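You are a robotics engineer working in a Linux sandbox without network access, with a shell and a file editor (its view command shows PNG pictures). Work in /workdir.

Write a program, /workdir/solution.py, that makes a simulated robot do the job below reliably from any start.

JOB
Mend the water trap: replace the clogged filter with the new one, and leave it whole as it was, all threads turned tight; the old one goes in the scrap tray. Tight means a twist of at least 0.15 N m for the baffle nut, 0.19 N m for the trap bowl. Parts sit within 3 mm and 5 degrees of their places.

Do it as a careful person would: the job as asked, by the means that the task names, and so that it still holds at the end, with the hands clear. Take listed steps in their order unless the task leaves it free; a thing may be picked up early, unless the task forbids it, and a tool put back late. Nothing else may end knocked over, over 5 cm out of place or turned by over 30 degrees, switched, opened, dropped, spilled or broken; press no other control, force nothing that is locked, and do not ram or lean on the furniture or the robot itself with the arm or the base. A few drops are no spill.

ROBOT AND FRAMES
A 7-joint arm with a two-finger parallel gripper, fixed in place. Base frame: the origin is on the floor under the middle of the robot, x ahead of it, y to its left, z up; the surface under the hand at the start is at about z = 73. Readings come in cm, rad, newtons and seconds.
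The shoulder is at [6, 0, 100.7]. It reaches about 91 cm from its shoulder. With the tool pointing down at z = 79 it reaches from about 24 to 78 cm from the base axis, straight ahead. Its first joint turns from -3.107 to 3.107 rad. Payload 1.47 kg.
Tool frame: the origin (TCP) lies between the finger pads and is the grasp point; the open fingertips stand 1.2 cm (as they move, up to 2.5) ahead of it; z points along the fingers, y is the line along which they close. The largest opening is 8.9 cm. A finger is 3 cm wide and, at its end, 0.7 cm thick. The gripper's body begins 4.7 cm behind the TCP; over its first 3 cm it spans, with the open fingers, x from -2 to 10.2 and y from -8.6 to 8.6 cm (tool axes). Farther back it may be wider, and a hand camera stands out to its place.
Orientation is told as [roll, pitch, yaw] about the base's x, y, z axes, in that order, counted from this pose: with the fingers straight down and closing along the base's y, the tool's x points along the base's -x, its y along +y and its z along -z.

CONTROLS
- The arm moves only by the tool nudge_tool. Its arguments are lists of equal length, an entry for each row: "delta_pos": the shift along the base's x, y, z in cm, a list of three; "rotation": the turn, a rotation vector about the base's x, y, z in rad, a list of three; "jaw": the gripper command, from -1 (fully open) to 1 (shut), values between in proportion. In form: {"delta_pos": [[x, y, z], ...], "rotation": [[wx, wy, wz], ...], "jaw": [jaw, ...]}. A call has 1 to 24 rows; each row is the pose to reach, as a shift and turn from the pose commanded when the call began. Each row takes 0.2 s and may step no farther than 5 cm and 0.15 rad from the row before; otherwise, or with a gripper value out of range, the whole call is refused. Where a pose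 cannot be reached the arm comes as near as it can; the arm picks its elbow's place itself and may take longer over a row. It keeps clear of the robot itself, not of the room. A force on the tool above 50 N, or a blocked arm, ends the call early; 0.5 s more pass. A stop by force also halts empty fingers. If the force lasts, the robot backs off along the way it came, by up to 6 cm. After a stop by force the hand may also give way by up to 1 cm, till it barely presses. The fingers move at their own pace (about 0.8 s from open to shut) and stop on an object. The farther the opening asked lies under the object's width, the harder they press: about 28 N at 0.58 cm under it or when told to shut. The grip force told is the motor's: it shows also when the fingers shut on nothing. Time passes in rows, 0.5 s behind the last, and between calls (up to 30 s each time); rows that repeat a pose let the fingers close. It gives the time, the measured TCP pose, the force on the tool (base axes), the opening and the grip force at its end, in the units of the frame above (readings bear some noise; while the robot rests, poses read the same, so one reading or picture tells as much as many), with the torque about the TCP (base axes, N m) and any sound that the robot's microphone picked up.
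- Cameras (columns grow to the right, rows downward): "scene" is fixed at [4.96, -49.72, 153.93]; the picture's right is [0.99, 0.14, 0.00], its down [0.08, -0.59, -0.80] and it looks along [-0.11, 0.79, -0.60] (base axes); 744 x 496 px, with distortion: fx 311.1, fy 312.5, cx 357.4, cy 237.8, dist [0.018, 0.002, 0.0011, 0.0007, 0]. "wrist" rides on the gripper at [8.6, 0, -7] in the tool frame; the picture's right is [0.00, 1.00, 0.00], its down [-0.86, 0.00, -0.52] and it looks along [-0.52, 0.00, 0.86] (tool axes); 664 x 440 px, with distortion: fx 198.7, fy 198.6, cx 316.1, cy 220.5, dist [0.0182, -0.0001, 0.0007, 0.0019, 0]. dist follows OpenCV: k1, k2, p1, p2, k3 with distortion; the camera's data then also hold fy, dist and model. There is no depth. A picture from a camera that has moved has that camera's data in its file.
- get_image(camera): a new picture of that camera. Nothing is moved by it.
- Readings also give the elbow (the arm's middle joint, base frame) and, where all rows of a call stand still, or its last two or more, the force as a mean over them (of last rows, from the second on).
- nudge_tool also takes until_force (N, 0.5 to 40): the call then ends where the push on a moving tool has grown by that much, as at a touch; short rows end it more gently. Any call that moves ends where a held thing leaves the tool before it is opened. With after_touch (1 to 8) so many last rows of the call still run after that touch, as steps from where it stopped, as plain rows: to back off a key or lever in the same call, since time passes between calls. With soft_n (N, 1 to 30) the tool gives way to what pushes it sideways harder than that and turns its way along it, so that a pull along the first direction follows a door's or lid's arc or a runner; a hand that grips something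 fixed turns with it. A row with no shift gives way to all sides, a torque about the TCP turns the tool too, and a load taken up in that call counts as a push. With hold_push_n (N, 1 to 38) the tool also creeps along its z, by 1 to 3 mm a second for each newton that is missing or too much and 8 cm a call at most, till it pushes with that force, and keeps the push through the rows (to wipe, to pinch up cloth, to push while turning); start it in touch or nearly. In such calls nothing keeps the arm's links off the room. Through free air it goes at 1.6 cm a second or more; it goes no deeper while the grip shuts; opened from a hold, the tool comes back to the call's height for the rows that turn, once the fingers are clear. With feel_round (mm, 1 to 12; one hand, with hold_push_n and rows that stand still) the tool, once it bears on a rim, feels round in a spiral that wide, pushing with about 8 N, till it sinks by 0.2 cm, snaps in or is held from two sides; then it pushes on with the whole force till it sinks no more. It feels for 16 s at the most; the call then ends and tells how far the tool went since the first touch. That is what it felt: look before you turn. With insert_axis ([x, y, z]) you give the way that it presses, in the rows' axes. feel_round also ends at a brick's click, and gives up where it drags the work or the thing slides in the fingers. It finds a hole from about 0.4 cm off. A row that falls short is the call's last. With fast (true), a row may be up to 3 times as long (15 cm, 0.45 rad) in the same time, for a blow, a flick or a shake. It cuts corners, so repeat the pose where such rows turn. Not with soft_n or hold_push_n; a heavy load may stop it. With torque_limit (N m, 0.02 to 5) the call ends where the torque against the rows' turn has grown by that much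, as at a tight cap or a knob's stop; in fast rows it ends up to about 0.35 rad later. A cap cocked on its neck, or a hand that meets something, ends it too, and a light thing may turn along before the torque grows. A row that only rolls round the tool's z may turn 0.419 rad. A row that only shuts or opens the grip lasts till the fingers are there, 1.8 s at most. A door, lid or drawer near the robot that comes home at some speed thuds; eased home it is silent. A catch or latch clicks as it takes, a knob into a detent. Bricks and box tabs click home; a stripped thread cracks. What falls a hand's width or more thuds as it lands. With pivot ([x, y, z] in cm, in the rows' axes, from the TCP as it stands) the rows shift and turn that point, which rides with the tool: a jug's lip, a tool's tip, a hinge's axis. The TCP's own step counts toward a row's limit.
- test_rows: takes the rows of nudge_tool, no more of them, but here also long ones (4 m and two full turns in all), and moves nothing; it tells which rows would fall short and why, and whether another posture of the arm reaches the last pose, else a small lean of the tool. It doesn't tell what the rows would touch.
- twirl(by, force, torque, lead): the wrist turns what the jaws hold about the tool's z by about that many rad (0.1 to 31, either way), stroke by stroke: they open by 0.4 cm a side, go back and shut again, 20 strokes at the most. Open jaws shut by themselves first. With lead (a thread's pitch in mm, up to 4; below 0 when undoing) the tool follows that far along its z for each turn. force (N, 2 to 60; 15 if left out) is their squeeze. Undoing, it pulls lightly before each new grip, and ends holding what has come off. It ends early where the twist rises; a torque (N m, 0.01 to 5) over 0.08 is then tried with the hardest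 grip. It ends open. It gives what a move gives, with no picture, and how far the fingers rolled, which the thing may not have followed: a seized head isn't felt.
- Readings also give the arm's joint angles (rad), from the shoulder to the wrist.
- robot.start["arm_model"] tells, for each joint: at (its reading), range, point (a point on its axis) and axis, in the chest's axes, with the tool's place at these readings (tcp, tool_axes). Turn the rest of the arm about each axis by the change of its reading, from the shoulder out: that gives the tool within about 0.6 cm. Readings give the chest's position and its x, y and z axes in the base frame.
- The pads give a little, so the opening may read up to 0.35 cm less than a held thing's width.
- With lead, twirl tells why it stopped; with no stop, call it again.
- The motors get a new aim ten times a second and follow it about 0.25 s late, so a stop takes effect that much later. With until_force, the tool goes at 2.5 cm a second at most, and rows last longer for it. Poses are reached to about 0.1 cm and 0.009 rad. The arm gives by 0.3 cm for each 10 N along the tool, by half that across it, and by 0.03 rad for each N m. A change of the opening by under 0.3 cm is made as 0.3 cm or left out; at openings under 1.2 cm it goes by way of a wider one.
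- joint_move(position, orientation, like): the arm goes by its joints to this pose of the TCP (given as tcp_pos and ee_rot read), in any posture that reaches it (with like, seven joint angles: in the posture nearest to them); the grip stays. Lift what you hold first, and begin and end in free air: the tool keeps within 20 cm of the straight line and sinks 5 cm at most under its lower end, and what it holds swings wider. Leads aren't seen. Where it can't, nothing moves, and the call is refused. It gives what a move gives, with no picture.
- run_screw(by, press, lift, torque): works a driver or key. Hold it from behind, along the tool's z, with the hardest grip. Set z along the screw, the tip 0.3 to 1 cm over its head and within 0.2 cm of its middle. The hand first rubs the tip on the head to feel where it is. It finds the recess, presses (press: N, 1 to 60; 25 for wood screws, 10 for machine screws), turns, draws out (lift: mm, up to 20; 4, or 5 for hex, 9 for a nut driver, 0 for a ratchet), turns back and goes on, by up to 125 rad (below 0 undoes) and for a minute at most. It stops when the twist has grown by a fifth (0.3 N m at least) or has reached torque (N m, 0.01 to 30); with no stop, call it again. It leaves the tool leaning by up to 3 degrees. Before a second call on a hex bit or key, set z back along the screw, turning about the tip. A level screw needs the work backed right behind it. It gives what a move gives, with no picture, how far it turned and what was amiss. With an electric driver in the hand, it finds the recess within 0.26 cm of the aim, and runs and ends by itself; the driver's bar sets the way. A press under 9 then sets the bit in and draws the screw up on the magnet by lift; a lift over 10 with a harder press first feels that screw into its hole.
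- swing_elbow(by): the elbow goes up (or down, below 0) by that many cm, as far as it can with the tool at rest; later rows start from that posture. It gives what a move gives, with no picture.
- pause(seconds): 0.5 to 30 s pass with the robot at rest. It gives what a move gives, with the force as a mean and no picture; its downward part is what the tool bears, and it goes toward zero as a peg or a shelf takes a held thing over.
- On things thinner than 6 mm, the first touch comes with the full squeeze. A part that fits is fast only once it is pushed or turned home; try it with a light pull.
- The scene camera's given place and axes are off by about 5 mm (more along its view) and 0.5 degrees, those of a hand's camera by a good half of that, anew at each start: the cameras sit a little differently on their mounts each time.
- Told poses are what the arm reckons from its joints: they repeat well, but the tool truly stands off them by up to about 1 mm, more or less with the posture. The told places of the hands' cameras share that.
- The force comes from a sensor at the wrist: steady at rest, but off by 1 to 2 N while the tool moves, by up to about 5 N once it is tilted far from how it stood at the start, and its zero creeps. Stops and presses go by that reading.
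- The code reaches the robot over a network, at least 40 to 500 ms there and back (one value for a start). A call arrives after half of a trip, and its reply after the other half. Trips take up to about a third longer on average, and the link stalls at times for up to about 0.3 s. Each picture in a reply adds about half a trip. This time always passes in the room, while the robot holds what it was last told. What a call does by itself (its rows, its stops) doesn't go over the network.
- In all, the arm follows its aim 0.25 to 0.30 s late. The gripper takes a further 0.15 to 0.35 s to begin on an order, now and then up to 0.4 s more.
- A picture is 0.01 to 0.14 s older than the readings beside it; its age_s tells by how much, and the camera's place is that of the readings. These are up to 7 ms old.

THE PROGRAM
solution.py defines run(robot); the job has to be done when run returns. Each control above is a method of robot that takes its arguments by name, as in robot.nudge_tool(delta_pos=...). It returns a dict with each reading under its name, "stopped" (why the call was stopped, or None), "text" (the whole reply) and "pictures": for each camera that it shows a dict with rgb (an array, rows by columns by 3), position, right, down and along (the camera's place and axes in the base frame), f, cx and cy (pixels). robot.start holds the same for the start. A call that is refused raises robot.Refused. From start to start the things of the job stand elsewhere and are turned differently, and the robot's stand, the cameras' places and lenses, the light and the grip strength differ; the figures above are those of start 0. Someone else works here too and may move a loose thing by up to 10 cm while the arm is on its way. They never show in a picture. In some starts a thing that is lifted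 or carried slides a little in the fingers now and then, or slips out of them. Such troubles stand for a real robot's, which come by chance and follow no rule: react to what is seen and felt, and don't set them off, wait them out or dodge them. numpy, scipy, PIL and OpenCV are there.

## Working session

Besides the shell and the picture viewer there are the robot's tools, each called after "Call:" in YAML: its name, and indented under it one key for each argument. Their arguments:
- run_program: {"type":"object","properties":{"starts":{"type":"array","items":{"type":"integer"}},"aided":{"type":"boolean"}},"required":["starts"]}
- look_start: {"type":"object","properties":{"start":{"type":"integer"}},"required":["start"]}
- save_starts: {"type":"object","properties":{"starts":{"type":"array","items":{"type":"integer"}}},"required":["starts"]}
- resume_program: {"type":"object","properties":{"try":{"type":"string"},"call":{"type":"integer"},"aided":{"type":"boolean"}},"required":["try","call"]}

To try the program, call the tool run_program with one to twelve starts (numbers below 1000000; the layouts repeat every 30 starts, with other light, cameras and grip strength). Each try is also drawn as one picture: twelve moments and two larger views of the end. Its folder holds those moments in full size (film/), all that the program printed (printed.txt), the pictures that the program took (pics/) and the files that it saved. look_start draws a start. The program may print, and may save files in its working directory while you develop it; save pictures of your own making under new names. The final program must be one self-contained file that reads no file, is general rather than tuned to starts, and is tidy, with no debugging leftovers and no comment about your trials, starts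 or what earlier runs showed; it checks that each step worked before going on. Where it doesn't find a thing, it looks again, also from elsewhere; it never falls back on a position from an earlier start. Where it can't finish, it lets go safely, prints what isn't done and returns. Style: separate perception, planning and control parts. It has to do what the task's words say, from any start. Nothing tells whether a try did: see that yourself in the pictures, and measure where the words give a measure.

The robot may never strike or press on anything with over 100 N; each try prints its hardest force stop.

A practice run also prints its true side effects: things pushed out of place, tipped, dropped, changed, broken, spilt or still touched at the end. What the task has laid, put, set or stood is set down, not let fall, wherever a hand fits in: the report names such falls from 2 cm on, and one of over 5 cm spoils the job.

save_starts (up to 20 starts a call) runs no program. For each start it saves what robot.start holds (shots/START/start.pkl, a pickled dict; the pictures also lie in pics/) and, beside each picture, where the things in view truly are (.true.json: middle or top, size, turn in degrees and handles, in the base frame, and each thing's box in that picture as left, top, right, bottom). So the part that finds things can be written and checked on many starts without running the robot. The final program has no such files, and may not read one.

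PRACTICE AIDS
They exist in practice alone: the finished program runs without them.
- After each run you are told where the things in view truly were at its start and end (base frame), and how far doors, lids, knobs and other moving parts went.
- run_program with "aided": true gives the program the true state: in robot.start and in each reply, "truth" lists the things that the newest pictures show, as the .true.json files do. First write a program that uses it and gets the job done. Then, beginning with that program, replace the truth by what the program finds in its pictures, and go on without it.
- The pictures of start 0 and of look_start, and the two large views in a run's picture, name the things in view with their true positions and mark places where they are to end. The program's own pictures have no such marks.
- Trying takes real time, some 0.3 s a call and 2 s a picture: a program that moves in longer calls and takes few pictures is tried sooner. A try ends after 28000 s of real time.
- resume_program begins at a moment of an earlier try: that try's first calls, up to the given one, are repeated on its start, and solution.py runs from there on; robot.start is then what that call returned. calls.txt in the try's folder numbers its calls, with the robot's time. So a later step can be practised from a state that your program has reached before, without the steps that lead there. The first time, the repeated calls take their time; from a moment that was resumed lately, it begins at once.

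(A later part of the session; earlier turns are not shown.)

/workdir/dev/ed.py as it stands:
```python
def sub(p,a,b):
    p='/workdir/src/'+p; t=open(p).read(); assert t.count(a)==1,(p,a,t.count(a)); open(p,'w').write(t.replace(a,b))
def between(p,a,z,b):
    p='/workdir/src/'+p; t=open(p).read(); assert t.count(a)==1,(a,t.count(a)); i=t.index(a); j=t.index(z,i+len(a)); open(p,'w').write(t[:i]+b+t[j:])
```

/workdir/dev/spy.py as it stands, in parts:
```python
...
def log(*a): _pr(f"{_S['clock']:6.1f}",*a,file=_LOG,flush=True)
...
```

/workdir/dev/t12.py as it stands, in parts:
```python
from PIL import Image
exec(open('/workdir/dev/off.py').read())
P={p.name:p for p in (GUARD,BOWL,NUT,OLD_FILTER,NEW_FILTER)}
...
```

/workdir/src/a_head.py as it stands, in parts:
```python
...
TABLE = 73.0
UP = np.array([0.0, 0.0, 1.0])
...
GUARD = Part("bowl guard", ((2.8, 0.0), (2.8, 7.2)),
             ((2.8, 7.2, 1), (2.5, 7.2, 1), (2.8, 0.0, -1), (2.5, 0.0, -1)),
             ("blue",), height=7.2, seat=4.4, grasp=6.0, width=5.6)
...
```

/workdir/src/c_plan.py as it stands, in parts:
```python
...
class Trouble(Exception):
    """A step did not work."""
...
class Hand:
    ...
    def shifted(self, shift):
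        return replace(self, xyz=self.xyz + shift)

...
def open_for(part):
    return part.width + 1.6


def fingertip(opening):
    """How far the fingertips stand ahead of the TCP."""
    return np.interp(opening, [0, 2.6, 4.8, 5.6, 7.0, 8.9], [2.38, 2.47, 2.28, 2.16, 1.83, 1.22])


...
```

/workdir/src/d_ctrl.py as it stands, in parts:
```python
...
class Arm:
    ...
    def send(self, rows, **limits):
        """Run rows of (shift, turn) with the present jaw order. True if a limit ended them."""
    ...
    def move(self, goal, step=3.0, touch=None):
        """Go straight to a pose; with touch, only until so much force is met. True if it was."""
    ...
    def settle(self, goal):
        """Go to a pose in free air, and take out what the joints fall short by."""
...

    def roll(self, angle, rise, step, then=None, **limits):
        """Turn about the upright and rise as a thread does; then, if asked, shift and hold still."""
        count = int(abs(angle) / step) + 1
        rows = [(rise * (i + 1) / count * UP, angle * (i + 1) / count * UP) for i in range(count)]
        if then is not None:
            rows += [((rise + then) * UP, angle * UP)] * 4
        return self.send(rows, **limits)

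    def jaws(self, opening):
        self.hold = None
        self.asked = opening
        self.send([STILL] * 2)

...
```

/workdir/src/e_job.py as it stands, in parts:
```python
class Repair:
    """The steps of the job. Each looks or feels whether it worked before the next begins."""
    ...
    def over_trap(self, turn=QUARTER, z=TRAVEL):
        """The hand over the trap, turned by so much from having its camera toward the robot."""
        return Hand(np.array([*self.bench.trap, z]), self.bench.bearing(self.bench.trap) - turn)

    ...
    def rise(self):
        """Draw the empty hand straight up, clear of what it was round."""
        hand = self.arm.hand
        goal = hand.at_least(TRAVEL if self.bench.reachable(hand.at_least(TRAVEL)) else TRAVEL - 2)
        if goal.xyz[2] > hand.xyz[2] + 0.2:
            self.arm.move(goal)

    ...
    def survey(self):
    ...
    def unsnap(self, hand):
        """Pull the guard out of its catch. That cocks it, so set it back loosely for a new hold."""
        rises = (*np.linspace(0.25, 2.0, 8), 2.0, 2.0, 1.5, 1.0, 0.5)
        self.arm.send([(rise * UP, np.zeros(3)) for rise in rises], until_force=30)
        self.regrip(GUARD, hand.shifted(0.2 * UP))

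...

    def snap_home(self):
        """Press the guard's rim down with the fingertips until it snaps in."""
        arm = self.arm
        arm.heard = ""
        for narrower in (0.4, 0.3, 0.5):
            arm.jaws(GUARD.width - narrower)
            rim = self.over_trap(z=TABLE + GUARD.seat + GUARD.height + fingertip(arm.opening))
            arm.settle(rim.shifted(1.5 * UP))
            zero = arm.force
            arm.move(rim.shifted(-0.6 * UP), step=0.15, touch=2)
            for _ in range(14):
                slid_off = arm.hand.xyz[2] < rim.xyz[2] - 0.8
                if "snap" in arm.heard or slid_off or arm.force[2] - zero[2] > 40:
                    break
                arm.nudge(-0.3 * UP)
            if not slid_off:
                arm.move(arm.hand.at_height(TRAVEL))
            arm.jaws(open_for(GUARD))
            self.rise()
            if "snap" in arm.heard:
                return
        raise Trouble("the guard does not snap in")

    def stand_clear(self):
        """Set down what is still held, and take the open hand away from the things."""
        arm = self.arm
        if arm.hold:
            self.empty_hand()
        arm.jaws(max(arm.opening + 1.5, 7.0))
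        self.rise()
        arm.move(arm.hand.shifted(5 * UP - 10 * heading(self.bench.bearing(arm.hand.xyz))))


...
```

```bash
cd /workdir; for s in 84 48 66 114 69; do echo $s; grep -o "OPEN .\|heard: [a-z]*" runs/027_start$s/log.txt | sed 's/heard: //; s/OPEN //' | tr '\n' ' '; echo; done;  awk '/OPEN A/{c++} c==1' runs/027_start84/log.txt | head -60 | cut -c1-200; grep -B12 "OPEN A" runs/027_start84/log.txt | head -13 | cut -c1-200
```

```text
84
pop B snap pop C snap pop D snap A B C D A B C D A B C D A 
48
pop B C snap pop D snap pop A snap pop B C snap pop D snap pop A snap pop B C snap pop D snap pop A B C snap pop D snap pop A 
66
pop B C D snap pop A snap pop B snap pop C snap pop D snap pop A snap pop B C snap pop D snap pop A snap pop B C snap pop D snap pop A snap 
114
pop B snap pop C snap pop D snap pop A snap pop B snap pop C snap pop D snap pop A snap pop B snap pop C snap pop D snap pop A B C snap pop D snap pop A snap 
69
pop B C snap pop D snap pop A snap pop B snap pop C snap pop D snap pop A snap pop B snap pop C snap pop D snap pop A snap pop B snap pop C snap pop D snap pop A snap 
 164.2 OPEN A
 165.6      97 nudge 2  [69.1, 29.99, 91.4] [-0.002, -1.129] F [-0.32, -0.04, -0.08] M 0.01 o 5.21 q7 -1.578  
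 166.9      98 nudge 3  [68.99, 30.08, 88.31] [-0.002, -1.129] F [-0.2, 0.1, 0.1] M 0.01 o 5.21 q7 -1.576  
 168.0      99 nudge 2  [69.02, 30.05, 88.32] [0.005, -1.121] F [-0.3, 0.2, -0.2] M 0.01 o 5.21 q7 -1.588  
 171.1      100 nudge 15 {'until_force': 2} [69.08, 30.05, 86.81] [-0.002, -1.129] F [0.1, 0.1, 1.2] M 0.01 o 5.21 q7 -1.578 in row 13: the force on the tool changed by as much  
 172.3      101 nudge 3  [69.09, 30.06, 86.8] [-0.002, -1.129] F [-0.34, -0.35, 4.19] M 0.02 o 5.21 q7 -1.578  
 173.8      102 nudge 3  [69.11, 30.06, 86.79] [-0.002, -1.129] F [-1.23, -0.77, 7.63] M 0.02 o 5.24 q7 -1.578  
 175.0      103 nudge 3  [69.12, 30.07, 86.78] [-0.002, -1.129] F [-2.21, -1.24, 11.11] M 0.01 o 5.29 q7 -1.578  
 176.2      104 nudge 3  [69.12, 30.07, 86.76] [-0.002, -1.129] F [-2.95, -1.58, 13.57] M 0.02 o 5.32 q7 -1.578  
 177.5      105 nudge 3  [69.09, 30.06, 86.72] [-0.002, -1.129] F [-4.49, -2.35, 17.17] M 0.02 o 5.4 q7 -1.578  
 178.7      106 nudge 3  [69.05, 30.03, 86.67] [-0.002, -1.129] F [-6.42, -3.23, 20.62] M 0.01 o 5.43 q7 -1.576  
 180.5      107 nudge 3  [69.02, 30.0, 86.65] [-0.004, -1.129] F [-8.95, -4.22, 24.28] M 0.01 o 5.56 q7 -1.576  
 182.7      108 nudge 3  [69.02, 30.0, 86.64] [-0.002, -1.129] F [-10.86, -4.78, 27.26] M 0.01 o 5.56 q7 -1.576  
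 183.9      109 nudge 3  [68.95, 29.97, 86.52] [0.0, -1.129] F [-11.92, -5.66, 30.44] M 0.0 o 5.72 q7 -1.576  
 185.7      110 nudge 3  [69.02, 30.0, 86.86] [-0.002, -1.131] F [-13.89, -5.99, 34.35] M 0.01 o 4.83 q7 -1.576  
 186.9      111 nudge 3  [69.01, 30.03, 86.56] [-0.002, -1.126] F [5.1, 3.6, 5.0] M -0.08 o 5.51 q7 -1.578 in row 2: the held thing left the tool; the commande 
 188.0      112 nudge 3  [69.04, 30.02, 86.88] [-0.002, -1.127] F [-0.3, -0.1, 1.3] M 0.01 o 4.91 q7 -1.576 in row 1: the held thing left the tool; the commande 
 189.2      113 nudge 3  [69.05, 30.07, 86.79] [-0.004, -1.127] F [-0.3, -0.43, 3.85] M 0.01 o 5.24 q7 -1.574  
 190.5      114 nudge 3  [69.06, 30.07, 86.77] [-0.003, -1.129] F [-1.4, -0.94, 7.41] M 0.0 o 5.29 q7 -1.574  
 191.7      115 nudge 3  [69.03, 30.02, 90.9] [-0.004, -1.127] F [0.1, 0.2, -0.4] M 0.01 o 5.21 q7 -1.573  
 193.1      116 nudge 2  [69.04, 30.02, 90.86] [-0.004, -1.127] F [-0.04, 0.03, 0.07] M 0.02 o 7.21 q7 -1.573  
 194.2      117 nudge 2  [69.07, 30.04, 91.38] [-0.004, -1.127] F [0.1, 0.0, 0.0] M 0.01 o 7.21 q7 -1.573  
 194.2 ENDSNAP
 194.2 YAW -90.0
 194.2 OPEN B
 196.0      119 nudge 2  [69.06, 30.04, 91.37] [-0.004, -1.127] F [0.12, -0.13, 0.01] M 0.01 o 5.21 q7 -1.573  
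 197.3      120 nudge 3  [69.08, 30.04, 88.33] [-0.004, -1.127] F [0.0, -0.5, 0.0] M 0.01 o 5.21 q7 -1.573  
 200.7      121 nudge 15 {'until_force': 2} [68.99, 30.05, 86.81] [0.009, -1.128] F [-0.6, -0.3, 0.5] M 0.02 o 5.24 q7 -1.576 in row 14: the force on the tool changed by as much  
 201.9      122 nudge 3  [69.01, 30.07, 86.81] [0.007, -1.128] F [-0.65, -0.33, 3.42] M 0.01 o 5.24 q7 -1.574  
 203.2      123 nudge 3  [69.03, 30.07, 86.79] [0.007, -1.129] F [-1.57, -0.76, 6.76] M 0.0 o 5.29 q7 -1.574  
 204.4      124 nudge 3  [69.04, 30.08, 86.77] [0.007, -1.129] F [-2.53, -1.18, 10.31] M 0.0 o 5.32 q7 -1.574  
 205.6      125 nudge 3  [69.02, 30.1, 86.72] [0.005, -1.129] F [-3.28, -1.51, 12.79] M -0.01 o 5.37 q7 -1.574  
 206.8      126 nudge 3  [68.99, 30.08, 86.68] [0.005, -1.129] F [-4.9, -2.22, 16.46] M -0.01 o 5.43 q7 -1.573  
 208.1      127 nudge 3  [68.97, 30.03, 86.63] [0.005, -1.129] F [-6.74, -3.06, 19.98] M -0.03 o 5.51 q7 -1.573  
 210.2      128 nudge 3  [68.92, 30.01, 86.5] [-0.002, -1.131] F [-8.84, -3.68, 22.84] M -0.03 o 5.83 q7 -1.567  
 212.0      129 nudge 3  [68.69, 29.91, 85.89] [0.003, -1.126] F [-14.3, -6.66, 18.91] M -0.01 o 6.48 q7 -1.574  
 215.1      130 nudge 2  [68.96, 30.04, 86.52] [0.0, -1.133] F [-0.13, 0.25, 0.34] M 0.03 o 7.24 q7 -1.566  
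 216.5      131 nudge 3  [69.04, 30.03, 89.26] [0.007, -1.122] F [0.0, -0.1, 0.3] M 0.01 o 7.24 q7 -1.578  
 216.5 ENDSNAP
 216.5 YAW -90.0
 216.5 OPEN C
 218.2      133 nudge 2  [69.04, 30.03, 89.29] [0.007, -1.122] F [0.02, -0.09, 0.32] M 0.01 o 5.24 q7 -1.576  
 219.2      134 nudge 2  [69.04, 30.08, 88.24] [-0.002, -1.133] F [0.0, -0.2, 0.4] M 0.02 o 5.24 q7 -1.564  
 220.2      135 nudge 2  [69.04, 30.08, 88.37] [-0.002, -1.124] F [-0.1, -0.5, 0.3] M 0.02 o 5.24 q7 -1.573  
 221.3      136 nudge 2  [69.04, 30.05, 88.31] [0.002, -1.124] F [0.3, -0.2, 0.2] M 0.01 o 5.24 q7 -1.574  
 224.3      137 nudge 14 {'until_force': 2} [69.04, 29.99, 86.78] [-0.002, -1.124] F [-0.7, -0.7, 0.7] M 0.01 o 5.24 q7 -1.573 in row 12: the force on the tool changed by as much  
 229.6      138 nudge 24 {'until_force': 34} [69.03, 29.98, 86.78] [-0.004, -1.127] F [-1.0, -0.7, 3.0] M 0.01 o 5.21 q7 -1.567 in row 24: the force on the tool changed by as much  
 230.8      139 nudge 3  [68.97, 30.04, 91.28] [0.002, -1.127] F [0.2, 0.1, 0.0] M 0.02 o 5.16 q7 -1.567  
 232.3      140 nudge 2  [68.97, 30.04, 91.29] [0.002, -1.127] F [0.19, 0.06, 0.15] M 0.02 o 7.16 q7 -1.567  
 232.3 ENDSNAP
 232.3 YAW -90.0
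 232.3 OPEN D
 233.9      142 nudge 2  [68.97, 30.04, 91.29] [0.002, -1.127] F [0.19, 0.05, 0.16] M 0.02 o 5.16 q7 -1.567  
 234.9      143 nudge 2  [69.1, 30.02, 88.28] [0.002, -1.127] F [0.0, -0.3, 0.2] M 0.02 o 5.16 q7 -1.567  
 236.0      144 nudge 2  [69.01, 30.07, 88.37] [-0.003, -1.127] F [-0.2, 0.0, 0.1] M 0.01 o 5.16 q7 -1.564  
 239.3      145 nudge 15 {'until_force': 2} [69.06, 30.05, 86.78] [-0.003, -1.127] F [0.0, -0.4, 0.8] M 0.03 o 5.21 q7 -1.564 in row 14: the force on the tool changed by as much  
 243.3      146 nudge 14  [69.1, 30.01, 87.08] [0.001, -1.128] F [0.2, -0.2, 0.4] M 0.02 o 5.24 q7 -1.566  
 244.9      147 nudge 6 {'until_force': 2} [69.0, 30.03, 86.8] [0.001, -1.128] F [-0.4, -0.4, 0.7] M 0.02 o 5.24 q7 -1.564 in row 5: the force on the tool changed by as much a 
 249.1      148 nudge 14  [69.07, 30.02, 87.08] [-0.003, -1.123] F [0.0, 0.1, -0.1] M 0.02 o 5.21 q7 -1.566  
 250.6      149 nudge 6 {'until_force': 2} [69.09, 30.04, 86.82] [-0.003, -1.121] F [-0.4, 0.2, 0.8] M 0.0 o 5.24 q7 -1.566 in row 5: the force on the tool changed by as much a 
 146.7      86 nudge 2  [69.08, 30.0, 83.42] [0.0, -1.126] F [-0.3, 0.2, 0.3] M 0.0 o 7.16 q7 -1.59  
 147.7      87 nudge 2  [68.96, 30.12, 83.44] [0.0, -1.126] F [-0.2, 0.1, -0.1] M 0.0 o 7.16 q7 -1.588  
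 148.8      88 nudge 2  [69.1, 30.03, 83.36] [0.003, -1.126] F [-0.1, 0.2, -0.1] M 0.01 o 7.16 q7 -1.592  
 151.0      89 nudge 2  [69.01, 29.99, 83.4] [0.0, -1.128] F [-3.47, -1.74, 1.01] M 0.02 o 5.48 q7 -1.588  
 151.0 > unsnap call 89
 154.2      90 nudge 13 {'until_force': 30} [69.01, 29.99, 83.42] [0.0, -1.129] F [-2.8, -0.9, -11.0] M -0.06 o 5.43 q7 -1.585  
 156.7      91 nudge 2  [69.02, 29.99, 83.44] [0.0, -1.129] F [-1.3, -0.36, -1.69] M 0.02 o 7.21 q7 -1.585  
 157.7      92 nudge 1  [69.0, 30.1, 83.82] [-0.001, -1.12] F [-0.1, 0.2, 0.0] M 0.01 o 7.21 q7 -1.59  
 158.7      93 nudge 2  [69.12, 30.02, 83.64] [-0.002, -1.129] F [-0.2, -0.2, -0.1] M 0.02 o 7.21 q7 -1.585  
 160.9      94 nudge 2  [68.99, 29.99, 83.63] [-0.002, -1.129] F [-2.98, -1.41, 0.88] M 0.01 o 5.43 q7 -1.583  
 162.7      95 nudge 2  [68.99, 29.99, 83.63] [-0.002, -1.129] F [-0.31, -0.45, 0.05] M 0.02 o 7.21 q7 -1.583  
 164.2      96 nudge 4  [69.1, 29.98, 91.45] [-0.002, -1.129] F [0.0, -0.2, 0.2] M 0.01 o 7.21 q7 -1.578  
 164.2 OPEN A
```

```bash
cd /workdir; python3 - <<'E'
import sys; sys.path.insert(0,'/workdir/dev')
from ed import *
between('e_job.py','    def snap_home(self):','    def stand_clear(self):','''    def snap_home(self):
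        """Press the guard's rim down with the fingertips, briefly and ever harder, until it snaps in."""
        arm = self.arm
        arm.heard = ""
        arm.jaws(GUARD.width - 0.4)
        rim = self.over_trap(z=TABLE + GUARD.seat + GUARD.height + fingertip(arm.opening))
        arm.settle(rim.shifted(1.5 * UP))
        for depth in (1.9, 2.4, 2.9, 2.9, 3.4):
            arm.move(rim.shifted(-0.6 * UP), step=0.15, touch=2)
            arm.bob(*np.linspace(-0.2, -depth, 10), -depth, -depth, -depth / 2, 0.3)
            if "snap" in arm.heard or arm.opening > GUARD.width - 0.1:
                break
        arm.jaws(open_for(GUARD))
        self.rise()
        if "snap" not in arm.heard:
            raise Trouble("the guard does not snap in")

''')
sub('e_job.py','''        rises = (*np.linspace(0.25, 2.0, 8), 2.0, 2.0, 1.5, 1.0, 0.5)
        self.arm.send([(rise * UP, np.zeros(3)) for rise in rises], until_force=30)
''','''        self.arm.bob(*np.linspace(0.25, 2.0, 8), 2.0, 2.0, 1.5, 1.0, 0.5, until_force=30)
''')
sub('d_ctrl.py','''    def roll(self, angle''','''    def bob(self, *rises, **limits):
        """Aim at these heights over the present one. Against a firm thing the arm acts as a spring."""
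        self.send([(rise * UP, np.zeros(3)) for rise in rises], **limits)

    def roll(self, angle''')
E
cat dev/ed.py; cat > dev/e12.py <<'E'

def _exp(robot):
    r=Repair(robot); r.find=lambda *a:None; r.survey(); arm=r.arm
    arm.jaws(5.2)
    rim = r.over_trap(z=TABLE + GUARD.seat + GUARD.height + fingertip(arm.opening))
    arm.settle(rim.shifted(1.5 * UP))
    for depth in (1.9,2.4,2.9,3.4):
      for hold in (0,1):
        try:
            arm.move(rim.shifted(-0.8 * UP), step=0.15, touch=2); z=arm.force
            if hold:
                arm.bob(*np.linspace(-0.2, -depth, 10), -depth, -depth); _pr(depth,'hold',arm.force-z,arm.opening,arm.stopped[:60]); arm.jaws(7.2); r.rise(); arm.jaws(5.2); arm.settle(rim.shifted(1.5 * UP))
            else: arm.bob(*np.linspace(-0.2, -depth, 10), -depth, -depth, -depth / 2, 0.3); _pr(depth,arm.opening,arm.stopped[:60])
        except Trouble as t: _pr(depth,hold,t,arm.stopped[:90]); arm.jaws(7.2); r.rise(); arm.jaws(5.2); arm.settle(rim.shifted(1.5 * UP))
    arm.jaws(7.2); r.rise()
_run=_exp
def alert(*a): log('##',*a)
E
python3 dev/build.py dev/spy.py dev/e12.py; python3 -c "import solution"; python3 tab.py 2>/dev/null | head -40
```

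```text
def sub(p,a,b):
    p='/workdir/src/'+p; t=open(p).read(); assert t.count(a)==1,(p,a,t.count(a)); open(p,'w').write(t.replace(a,b))
def between(p,a,z,b):
    p='/workdir/src/'+p; t=open(p).read(); assert t.count(a)==1,(a,t.count(a)); i=t.index(a); j=t.index(z,i+len(a)); open(p,'w').write(t[:i]+b+t[j:])
0 [41.21, 33.94, 107.9] [-0.002, -0.002, 0.0] cam [  4.96 -49.72 153.93] 311.1 198.7 (440, 664, 3) (496, 744, 3)
     new filter [59.4, 29.6, 74.7] [2.6, 2.6, 3.4] 138.0 [73.0, 76.4]
     baffle nut [69.0, 25.0, 83.3] [3.2, 3.2, 1.5] -90.0 [82.6, 84.1]
     trap bowl [69.0, 25.0, 82.8] [4.8, 4.8, 9.6] -90.0 [78.0, 87.6]
     bowl guard [69.0, 25.0, 81.0] [5.6, 5.6, 7.2] -90.0 [77.4, 84.6]
     scrap tray [55.9, 20.7, 74.1] [10.0, 8.0, 2.2] 99.0 [73.0, 75.2]
1 [39.76, -6.24, 106.82] [0.0, 0.0, 0.002] cam [ 22.2   49.9  153.88] 381.3 198.7 (440, 664, 3) (496, 744, 3)
     new filter [59.6, 20.5, 74.7] [2.6, 2.6, 3.4] -55.0 [73.0, 76.4]
     baffle nut [69.0, 25.0, 83.3] [3.2, 3.2, 1.5] -90.0 [82.6, 84.1]
     trap bowl [69.0, 25.0, 82.8] [4.8, 4.8, 9.6] -90.0 [78.0, 87.6]
     bowl guard [69.0, 25.0, 81.0] [5.6, 5.6, 7.2] -90.0 [77.4, 84.6]
     clogged filter [69.0, 25.0, 80.9] [2.6, 2.6, 3.4] -90.0 [79.2, 82.6]
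2 [38.59, -6.59, 105.46] [0.0, 0.0, 0.0] cam [  5.27  64.9  137.94] 348.7 198.7 (440, 664, 3) (496, 744, 3)
     new filter [53.8, 28.9, 74.7] [2.6, 2.6, 3.4] -94.0 [73.0, 76.4]
     baffle nut [64.0, 25.0, 83.3] [3.2, 3.2, 1.5] -90.0 [82.6, 84.1]
     trap bowl [64.0, 25.0, 82.8] [4.8, 4.8, 9.6] -90.0 [78.0, 87.6]
     bowl guard [64.0, 25.0, 81.0] [5.6, 5.6, 7.2] -90.0 [77.4, 84.6]
     clogged filter [64.0, 25.0, 80.9] [2.6, 2.6, 3.4] -90.0 [79.2, 82.6]
3 [33.75, 41.38, 111.18] [0.0, 0.0, 0.0] cam [ 21.98 -64.66 138.05] 321.4 198.7 (440, 664, 3) (496, 744, 3)
     new filter [72.6, 23.8, 74.7] [2.6, 2.6, 3.4] -87.0 [73.0, 76.4]
     baffle nut [64.0, 20.0, 83.3] [3.2, 3.2, 1.5] -90.0 [82.6, 84.1]
     trap bowl [64.0, 20.0, 82.8] [4.8, 4.8, 9.6] -90.0 [78.0, 87.6]
     bowl guard [64.0, 20.0, 81.0] [5.6, 5.6, 7.2] -90.0 [77.4, 84.6]
     scrap tray [45.6, 22.5, 74.1] [10.0, 8.0, 2.2] -95.0 [73.0, 75.2]
4 [43.99, -14.36, 113.09] [-0.002, 0.0, 0.0] cam [  5.21  64.8  137.95] 375.6 198.7 (440, 664, 3) (496, 744, 3)
     new filter [54.5, 24.2, 74.7] [2.6, 2.6, 3.4] 123.0 [73.0, 76.4]
     baffle nut [64.0, 25.0, 83.3] [3.2, 3.2, 1.5] -90.0 [82.6, 84.1]
     trap bowl [64.0, 25.0, 82.8] [4.8, 4.8, 9.6] -90.0 [78.0, 87.6]
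     bowl guard [64.0, 25.0, 81.0] [5.6, 5.6, 7.2] -90.0 [77.4, 84.6]
     clogged filter [64.0, 25.0, 80.9] [2.6, 2.6, 3.4] -90.0 [79.2, 82.6]
5 [41.92, 19.88, 113.98] [0.0, 0.0, 0.0] cam [ 22.17 -49.71 138.02] 363.9 198.7 (440, 664, 3) (496, 744, 3)
     new filter [59.7, 24.2, 74.7] [2.6, 2.6, 3.4] -56.0 [73.0, 76.4]
     baffle nut [69.0, 25.0, 83.3] [3.2, 3.2, 1.5] -90.0 [82.6, 84.1]
     trap bowl [69.0, 25.0, 82.8] [4.8, 4.8, 9.6] -90.0 [78.0, 87.6]
     bowl guard [69.0, 25.0, 81.0] [5.6, 5.6, 7.2] -90.0 [77.4, 84.6]
     scrap tray [51.2, 25.0, 74.1] [10.0, 8.0, 2.2] -90.0 [73.0, 75.2]
6 [39.13, 34.08, 106.98] [0.0, -0.004, 0.002] cam [ 22.2  -49.74 138.02] 303.2 198.7 (440, 664, 3) (496, 744, 3)
     new filter [77.9, 9.5, 74.7] [2.6, 2.6, 3.4] -60.0 [73.0, 76.4]
     baffle nut [69.0, 5.0, 83.3] [3.2, 3.2, 1.5] -90.0 [82.6, 84.1]
     trap bowl [69.0, 5.0, 82.8] [4.8, 4.8, 9.6] -90.0 [78.0, 87.6]
```

Call:
run_program:
  starts: [48,82,66]
  aided: true

```text
start 48: the program ran to its end; ended at 117 s after 55 calls; force stops 0; side effects: none; picture: runs/028_start48/film.png
truly, at the start (base frame, cm): new filter middle [59.3, 30.6, 74.7], turned -4.0 degrees; baffle nut middle [69.0, 30.0, 83.3], turned -90.0 degrees; trap bowl middle [69.0, 30.0, 82.8], turned -90.0 degrees; bowl guard middle [69.0, 30.0, 81.0], turned -90.0 degrees; scrap tray top [51.2, 30.0, 73.4], turned -90.0 degrees
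truly, at the end (base frame, cm): new filter middle [59.3, 30.6, 74.7], turned -4.0 degrees; baffle nut middle [69.0, 30.0, 83.3], turned -90.0 degrees; trap bowl middle [69.0, 30.0, 82.8], turned -90.0 degrees; bowl guard middle [69.0, 30.0, 81.0], turned -90.0 degrees; clogged filter middle [69.0, 30.0, 80.9], turned -90.0 degrees; scrap tray top [51.2, 30.0, 73.4], turned -90.0 degrees; scrap tray middle [51.2, 30.0, 74.1], turned -90.0 degrees; water trap leaflet middle [81.3, 1.1, 86.3], turned -76.0 degrees
1.9 5.18 
1.9 hold [-6.87 -3.19 19.64] 5.65 
2.4 5.15 
2.4 hold [-10.66  -4.69  28.1 ] 5.11 
2.9 5.15 
2.9 hold [-11.73  -5.92  28.69] 6.12 
3.4 5.18 
3.4 hold [-14.11  -5.38  36.22] 5.83 
END  116.7 calls 55 cpu 4

start 82: the program ran to its end; ended at 107 s after 56 calls; force stops 2, the hardest at 62 N; side effects: none; picture: runs/028_start82/film.png
truly, at the start (base frame, cm): new filter middle [54.7, 13.2, 74.7], turned -150.0 degrees; baffle nut middle [64.0, 15.0, 83.3], turned -90.0 degrees; trap bowl middle [64.0, 15.0, 82.8], turned -90.0 degrees; bowl guard middle [64.0, 15.0, 81.0], turned -90.0 degrees; scrap tray top [46.2, 15.0, 73.4], turned -90.0 degrees; scrap tray middle [46.2, 15.0, 74.1], turned -90.0 degrees
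truly, at the end (base frame, cm): new filter middle [54.7, 13.2, 74.7], turned -150.0 degrees; baffle nut middle [64.0, 15.0, 83.3], turned -90.0 degrees; trap bowl middle [64.0, 15.0, 82.8], turned -90.0 degrees; bowl guard middle [64.0, 15.0, 81.0], turned -90.0 degrees; scrap tray top [46.2, 15.0, 73.4], turned -90.0 degrees; scrap tray middle [46.2, 15.0, 74.1], turned -90.0 degrees; water trap leaflet middle [84.7, -7.6, 86.3], turned -92.0 degrees
1.9 5.22 
1.9 hold [-9.02 -2.37 25.61] 5.55 
2.4 5.22 
2.4 hold [-10.92  -2.56  30.63] 5.7 
2.9 5.11 
2.9 hold [-16.9   -3.79  38.88] 5.55 
3.4 0 the hand met something stopped in row 13: the force on the tool passed its limit at 54 N (the readings are from a
3.4 1 the hand met something stopped in row 12: the force on the tool passed its limit at 62 N (the readings are from a
END  107.1 calls 56 cpu 4

start 66: the program ran to its end; ended at 104 s after 49 calls; force stops 0; side effects: none; picture: runs/028_start66/film.png
truly, at the start (base frame, cm): new filter middle [77.9, 9.5, 74.7], turned -60.0 degrees; baffle nut middle [69.0, 5.0, 83.3], turned -90.0 degrees; trap bowl middle [69.0, 5.0, 82.8], turned -90.0 degrees; bowl guard middle [69.0, 5.0, 81.0], turned -90.0 degrees; clogged filter middle [69.0, 5.0, 80.9], turned -90.0 degrees; scrap tray top [58.2, 6.9, 73.4], turned 95.0 degrees
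truly, at the end (base frame, cm): new filter middle [77.9, 9.5, 74.7], turned -60.0 degrees; baffle nut middle [69.0, 5.0, 83.3], turned -90.0 degrees; trap bowl middle [69.0, 5.0, 82.8], turned -90.0 degrees; bowl guard middle [69.0, 5.0, 81.0], turned -90.0 degrees; clogged filter middle [69.0, 5.0, 80.9], turned -90.0 degrees; scrap tray top [58.2, 6.9, 73.4], turned 95.0 degrees; scrap tray middle [58.2, 6.9, 74.1], turned 95.0 degrees; water trap leaflet middle [87.1, -21.3, 86.3], turned -97.0 degrees
1.9 5.14 
1.9 hold [-8.81  0.33 24.26] 5.53 
2.4 4.79 
2.4 hold [-11.27   0.45  30.1 ] 5.6 
2.9 5.14 
2.9 hold [-16.77  -0.51  36.67] 5.84 
3.4 5.14 
3.4 hold [-20.1   -0.86  42.75] 6.12 
END  103.5 calls 49 cpu 4
```

```bash
cd /workdir; ls; ls src dev; wc -l src/*.py; cat src/a_head.py
```

```text
dev
log.txt
pics
runs
sheets.py
shots
solution.py
src
src_v1
start0
tab.py
dev:
M.pkl
T.pkl
build.py
cams.py
cs.py
drop.py
e1.py
e10.py
e11.py
e12.py
e2.py
e3.py
e4.py
e5.py
e6.py
e7.py
e8.py
e9.py
ed.py
held.png
lib.py
mont.py
off.py
p1.py
pk.py
pull.py
pull2.py
snap.py
snap2.py
snap3.py
spy.py
t1.py
t10.py
t11.py
t12.py
t2.py
t3.py
t4.py
t5.py
t6.py
t7.py
t8.py
t9.py
v.png
v1.py
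v2.py
v3.py
v4.py
v5.py
v6.py
v7.py
x1.py

src:
a_head.py
b_percep.py
c_plan.py
d_ctrl.py
e_job.py
  140 src/a_head.py
  357 src/b_percep.py
  334 src/c_plan.py
  136 src/d_ctrl.py
  514 src/e_job.py
 1481 total
"""Mend the water trap: take it apart, swap the filter, and put it together again.

Lengths are in cm, angles in rad, forces in N and twists in N m, all in the base frame.
The file has four parts: what is known of the things, perception, planning and control.
"""
from copy import copy
from dataclasses import dataclass, field, replace
from functools import cached_property, partial

import cv2
import numpy as np
from scipy.ndimage import distance_transform_edt
from scipy.optimize import least_squares
from scipy.spatial import cKDTree
from scipy.spatial.transform import Rotation

# ======================================================================================
# The things of the job
# ======================================================================================

TABLE = 73.0
UP = np.array([0.0, 0.0, 1.0])
QUARTER = np.pi / 2


@dataclass(frozen=True)
class Part:
    """A round part. Heights count from its foot, along its axis."""
    name: str
    profile: tuple   # (radius, height) of the circles that span its body
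    rings: tuple     # (radius, height, side) of further edges; side 0 shows from both ends
    colours: tuple
    height: float
    seat: float      # height of its foot over the table when it is fitted
    grasp: float     # height of the TCP over its foot when it is held
    width: float     # what the jaws close on
    pitch: float = 0.0
    turns: float = 0.0
    twist: float = 0.0   # the twist to turn it to, with a margin over what counts as tight
    droop: float = 0.0   # how far its top points down when it lies on its side
    ends: tuple = (1,)   # (1, -1) if it can stand on its top and looks different then
    reversible: bool = False
    brass: tuple = ()    # (radius, height) of circles on which it is brass-coloured

    @property
    def radius(self):
        return max(r for r, _ in self.profile)


GUARD = Part("bowl guard", ((2.8, 0.0), (2.8, 7.2)),
             ((2.8, 7.2, 1), (2.5, 7.2, 1), (2.8, 0.0, -1), (2.5, 0.0, -1)),
             ("blue",), height=7.2, seat=4.4, grasp=6.0, width=5.6)
BOWL = Part("trap bowl", ((2.4, 0.0), (2.4, 6.8), (2.1, 7.6), (1.4, 8.2)),
            ((2.2, 0.5, 0), (0.5, 8.25, 1), (0.5, 9.1, 1), (0.3, 9.6, 1)),
            ("glass", "grime", "black"), height=9.6, seat=5.0, grasp=5.6, width=4.8,
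            pitch=0.2, turns=3.0, twist=0.33, brass=((0.25, 8.7), (0.25, 9.0)))
NUT = Part("baffle nut", ((1.6, 0.0), (1.6, 0.25), (1.25, 1.5)), ((0.28, 1.5, 1),),
           ("black",), height=1.5, seat=9.6, grasp=2.95, width=2.4,
           pitch=0.1, turns=5.0, twist=0.25, droop=0.27, ends=(1, -1))
NEW_FILTER = Part("new filter", ((1.3, 0.0), (1.3, 3.4)),
                  ((1.3, 3.4, 1), (0.6, 3.4, 1), (1.3, 0.0, -1), (0.6, 0.0, -1)),
                  ("white", "brass"), height=3.4, seat=6.2, grasp=3.9, width=2.6,
                  reversible=True, brass=((1.25, 0.9), (1.25, 1.7), (1.25, 2.5)))
OLD_FILTER = replace(NEW_FILTER, name="clogged filter", colours=("black", "glass", "grime", "rust"), brass=())

SLOTS = 6   # in the guard's wall
# The bare trap as blocks (depth, width, height): cradle, rails, ports, body, collar and stem.
TRAP_BLOCKS = ((10.2, 9.6, 1.0), (8.4, 7.2, 2.0), (1.4, 10.4, 3.4), (5.8, 5.8, 4.4), (4.0, 4.0, 6.0),
               (1.0, 1.0, 8.0), (1.0, 1.0, 10.1))
TRAY_SIZE = (10.0, 8.0, 2.2)
TRAY_FLOOR = 0.4
LEAFLET_SIZE = (42.0, 13.5, 26.5)   # width, how far its top leans back, height


@dataclass
class Pose:
    """Where a round part is: its middle and the way from its foot to its top."""
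    centre: np.ndarray
    axis: np.ndarray = field(default_factory=UP.copy)
    score: float = 0.0
    spin: float = 0.0   # of the guard: the way that one of its slots faces

    @property
    def quarters(self):
        """0 if it is upright, 1 if it lies on its side and 2 if it stands on its top."""
        return round(np.arccos(np.clip(self.axis[2], -1, 1)) / QUARTER)


def unit(vector):
    return vector / np.linalg.norm(vector, axis=-1, keepdims=True)


def heading(angle):
    return np.array([np.cos(angle), np.sin(angle), 0.0])


def direction(vector):
    return np.arctan2(vector[1], vector[0])


def wrapped(angle, period=2 * np.pi):
    return (angle + period / 2) % period - period / 2


def circles(part, pose, spec, count):
    """Points on the part's circles (radius, height, ...), as an array [circle, point, xyz]."""
    first = unit(np.cross(pose.axis, [1.0, 0.0, 0.0] if abs(pose.axis[2]) > 0.7 else UP))
    angles = np.linspace(0, 2 * np.pi, count, endpoint=False)[:, None]
    round_ = np.cos(angles) * first + np.sin(angles) * np.cross(pose.axis, first)
    return np.array([pose.centre + (h - part.height / 2) * pose.axis + r * round_
                     for r, h, *_ in spec]).reshape(-1, count, 3)


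def resting(part, xy, floor=TABLE, axis=UP):
    """The pose of a part that stands or lies on a floor."""
    depth = max(r * np.hypot(*axis[:2]) + (part.height / 2 - h) * axis[2] for r, h in part.profile)
    return Pose(np.array([xy[0], xy[1], floor + depth]), axis)


@dataclass
class Board:
    """Where a thing with straight edges stands: a point on the table and its turn."""
    xy: np.ndarray
    yaw: float
    score: float = 0.0

    def world(self, local):
        return Rotation.from_euler("z", self.yaw).apply(local) + [*self.xy, TABLE]

    def local(self, xy):
        return (xy - self.xy) @ Rotation.from_euler("z", self.yaw).as_matrix()[:2, :2]

    def covers(self, size, xy, margin=0.0):
        return np.all(np.abs(self.local(xy)) < np.divide(size[:2], 2) + margin, axis=-1)

    def rim(self, size):
        """Points round the top of a block of this size."""
        ring = np.array([heading(angle) for angle in np.arange(0, 2 * np.pi, 0.06)])
        return self.world((ring / np.abs(ring).max(1, keepdims=True) / 2 + UP) * size)
```

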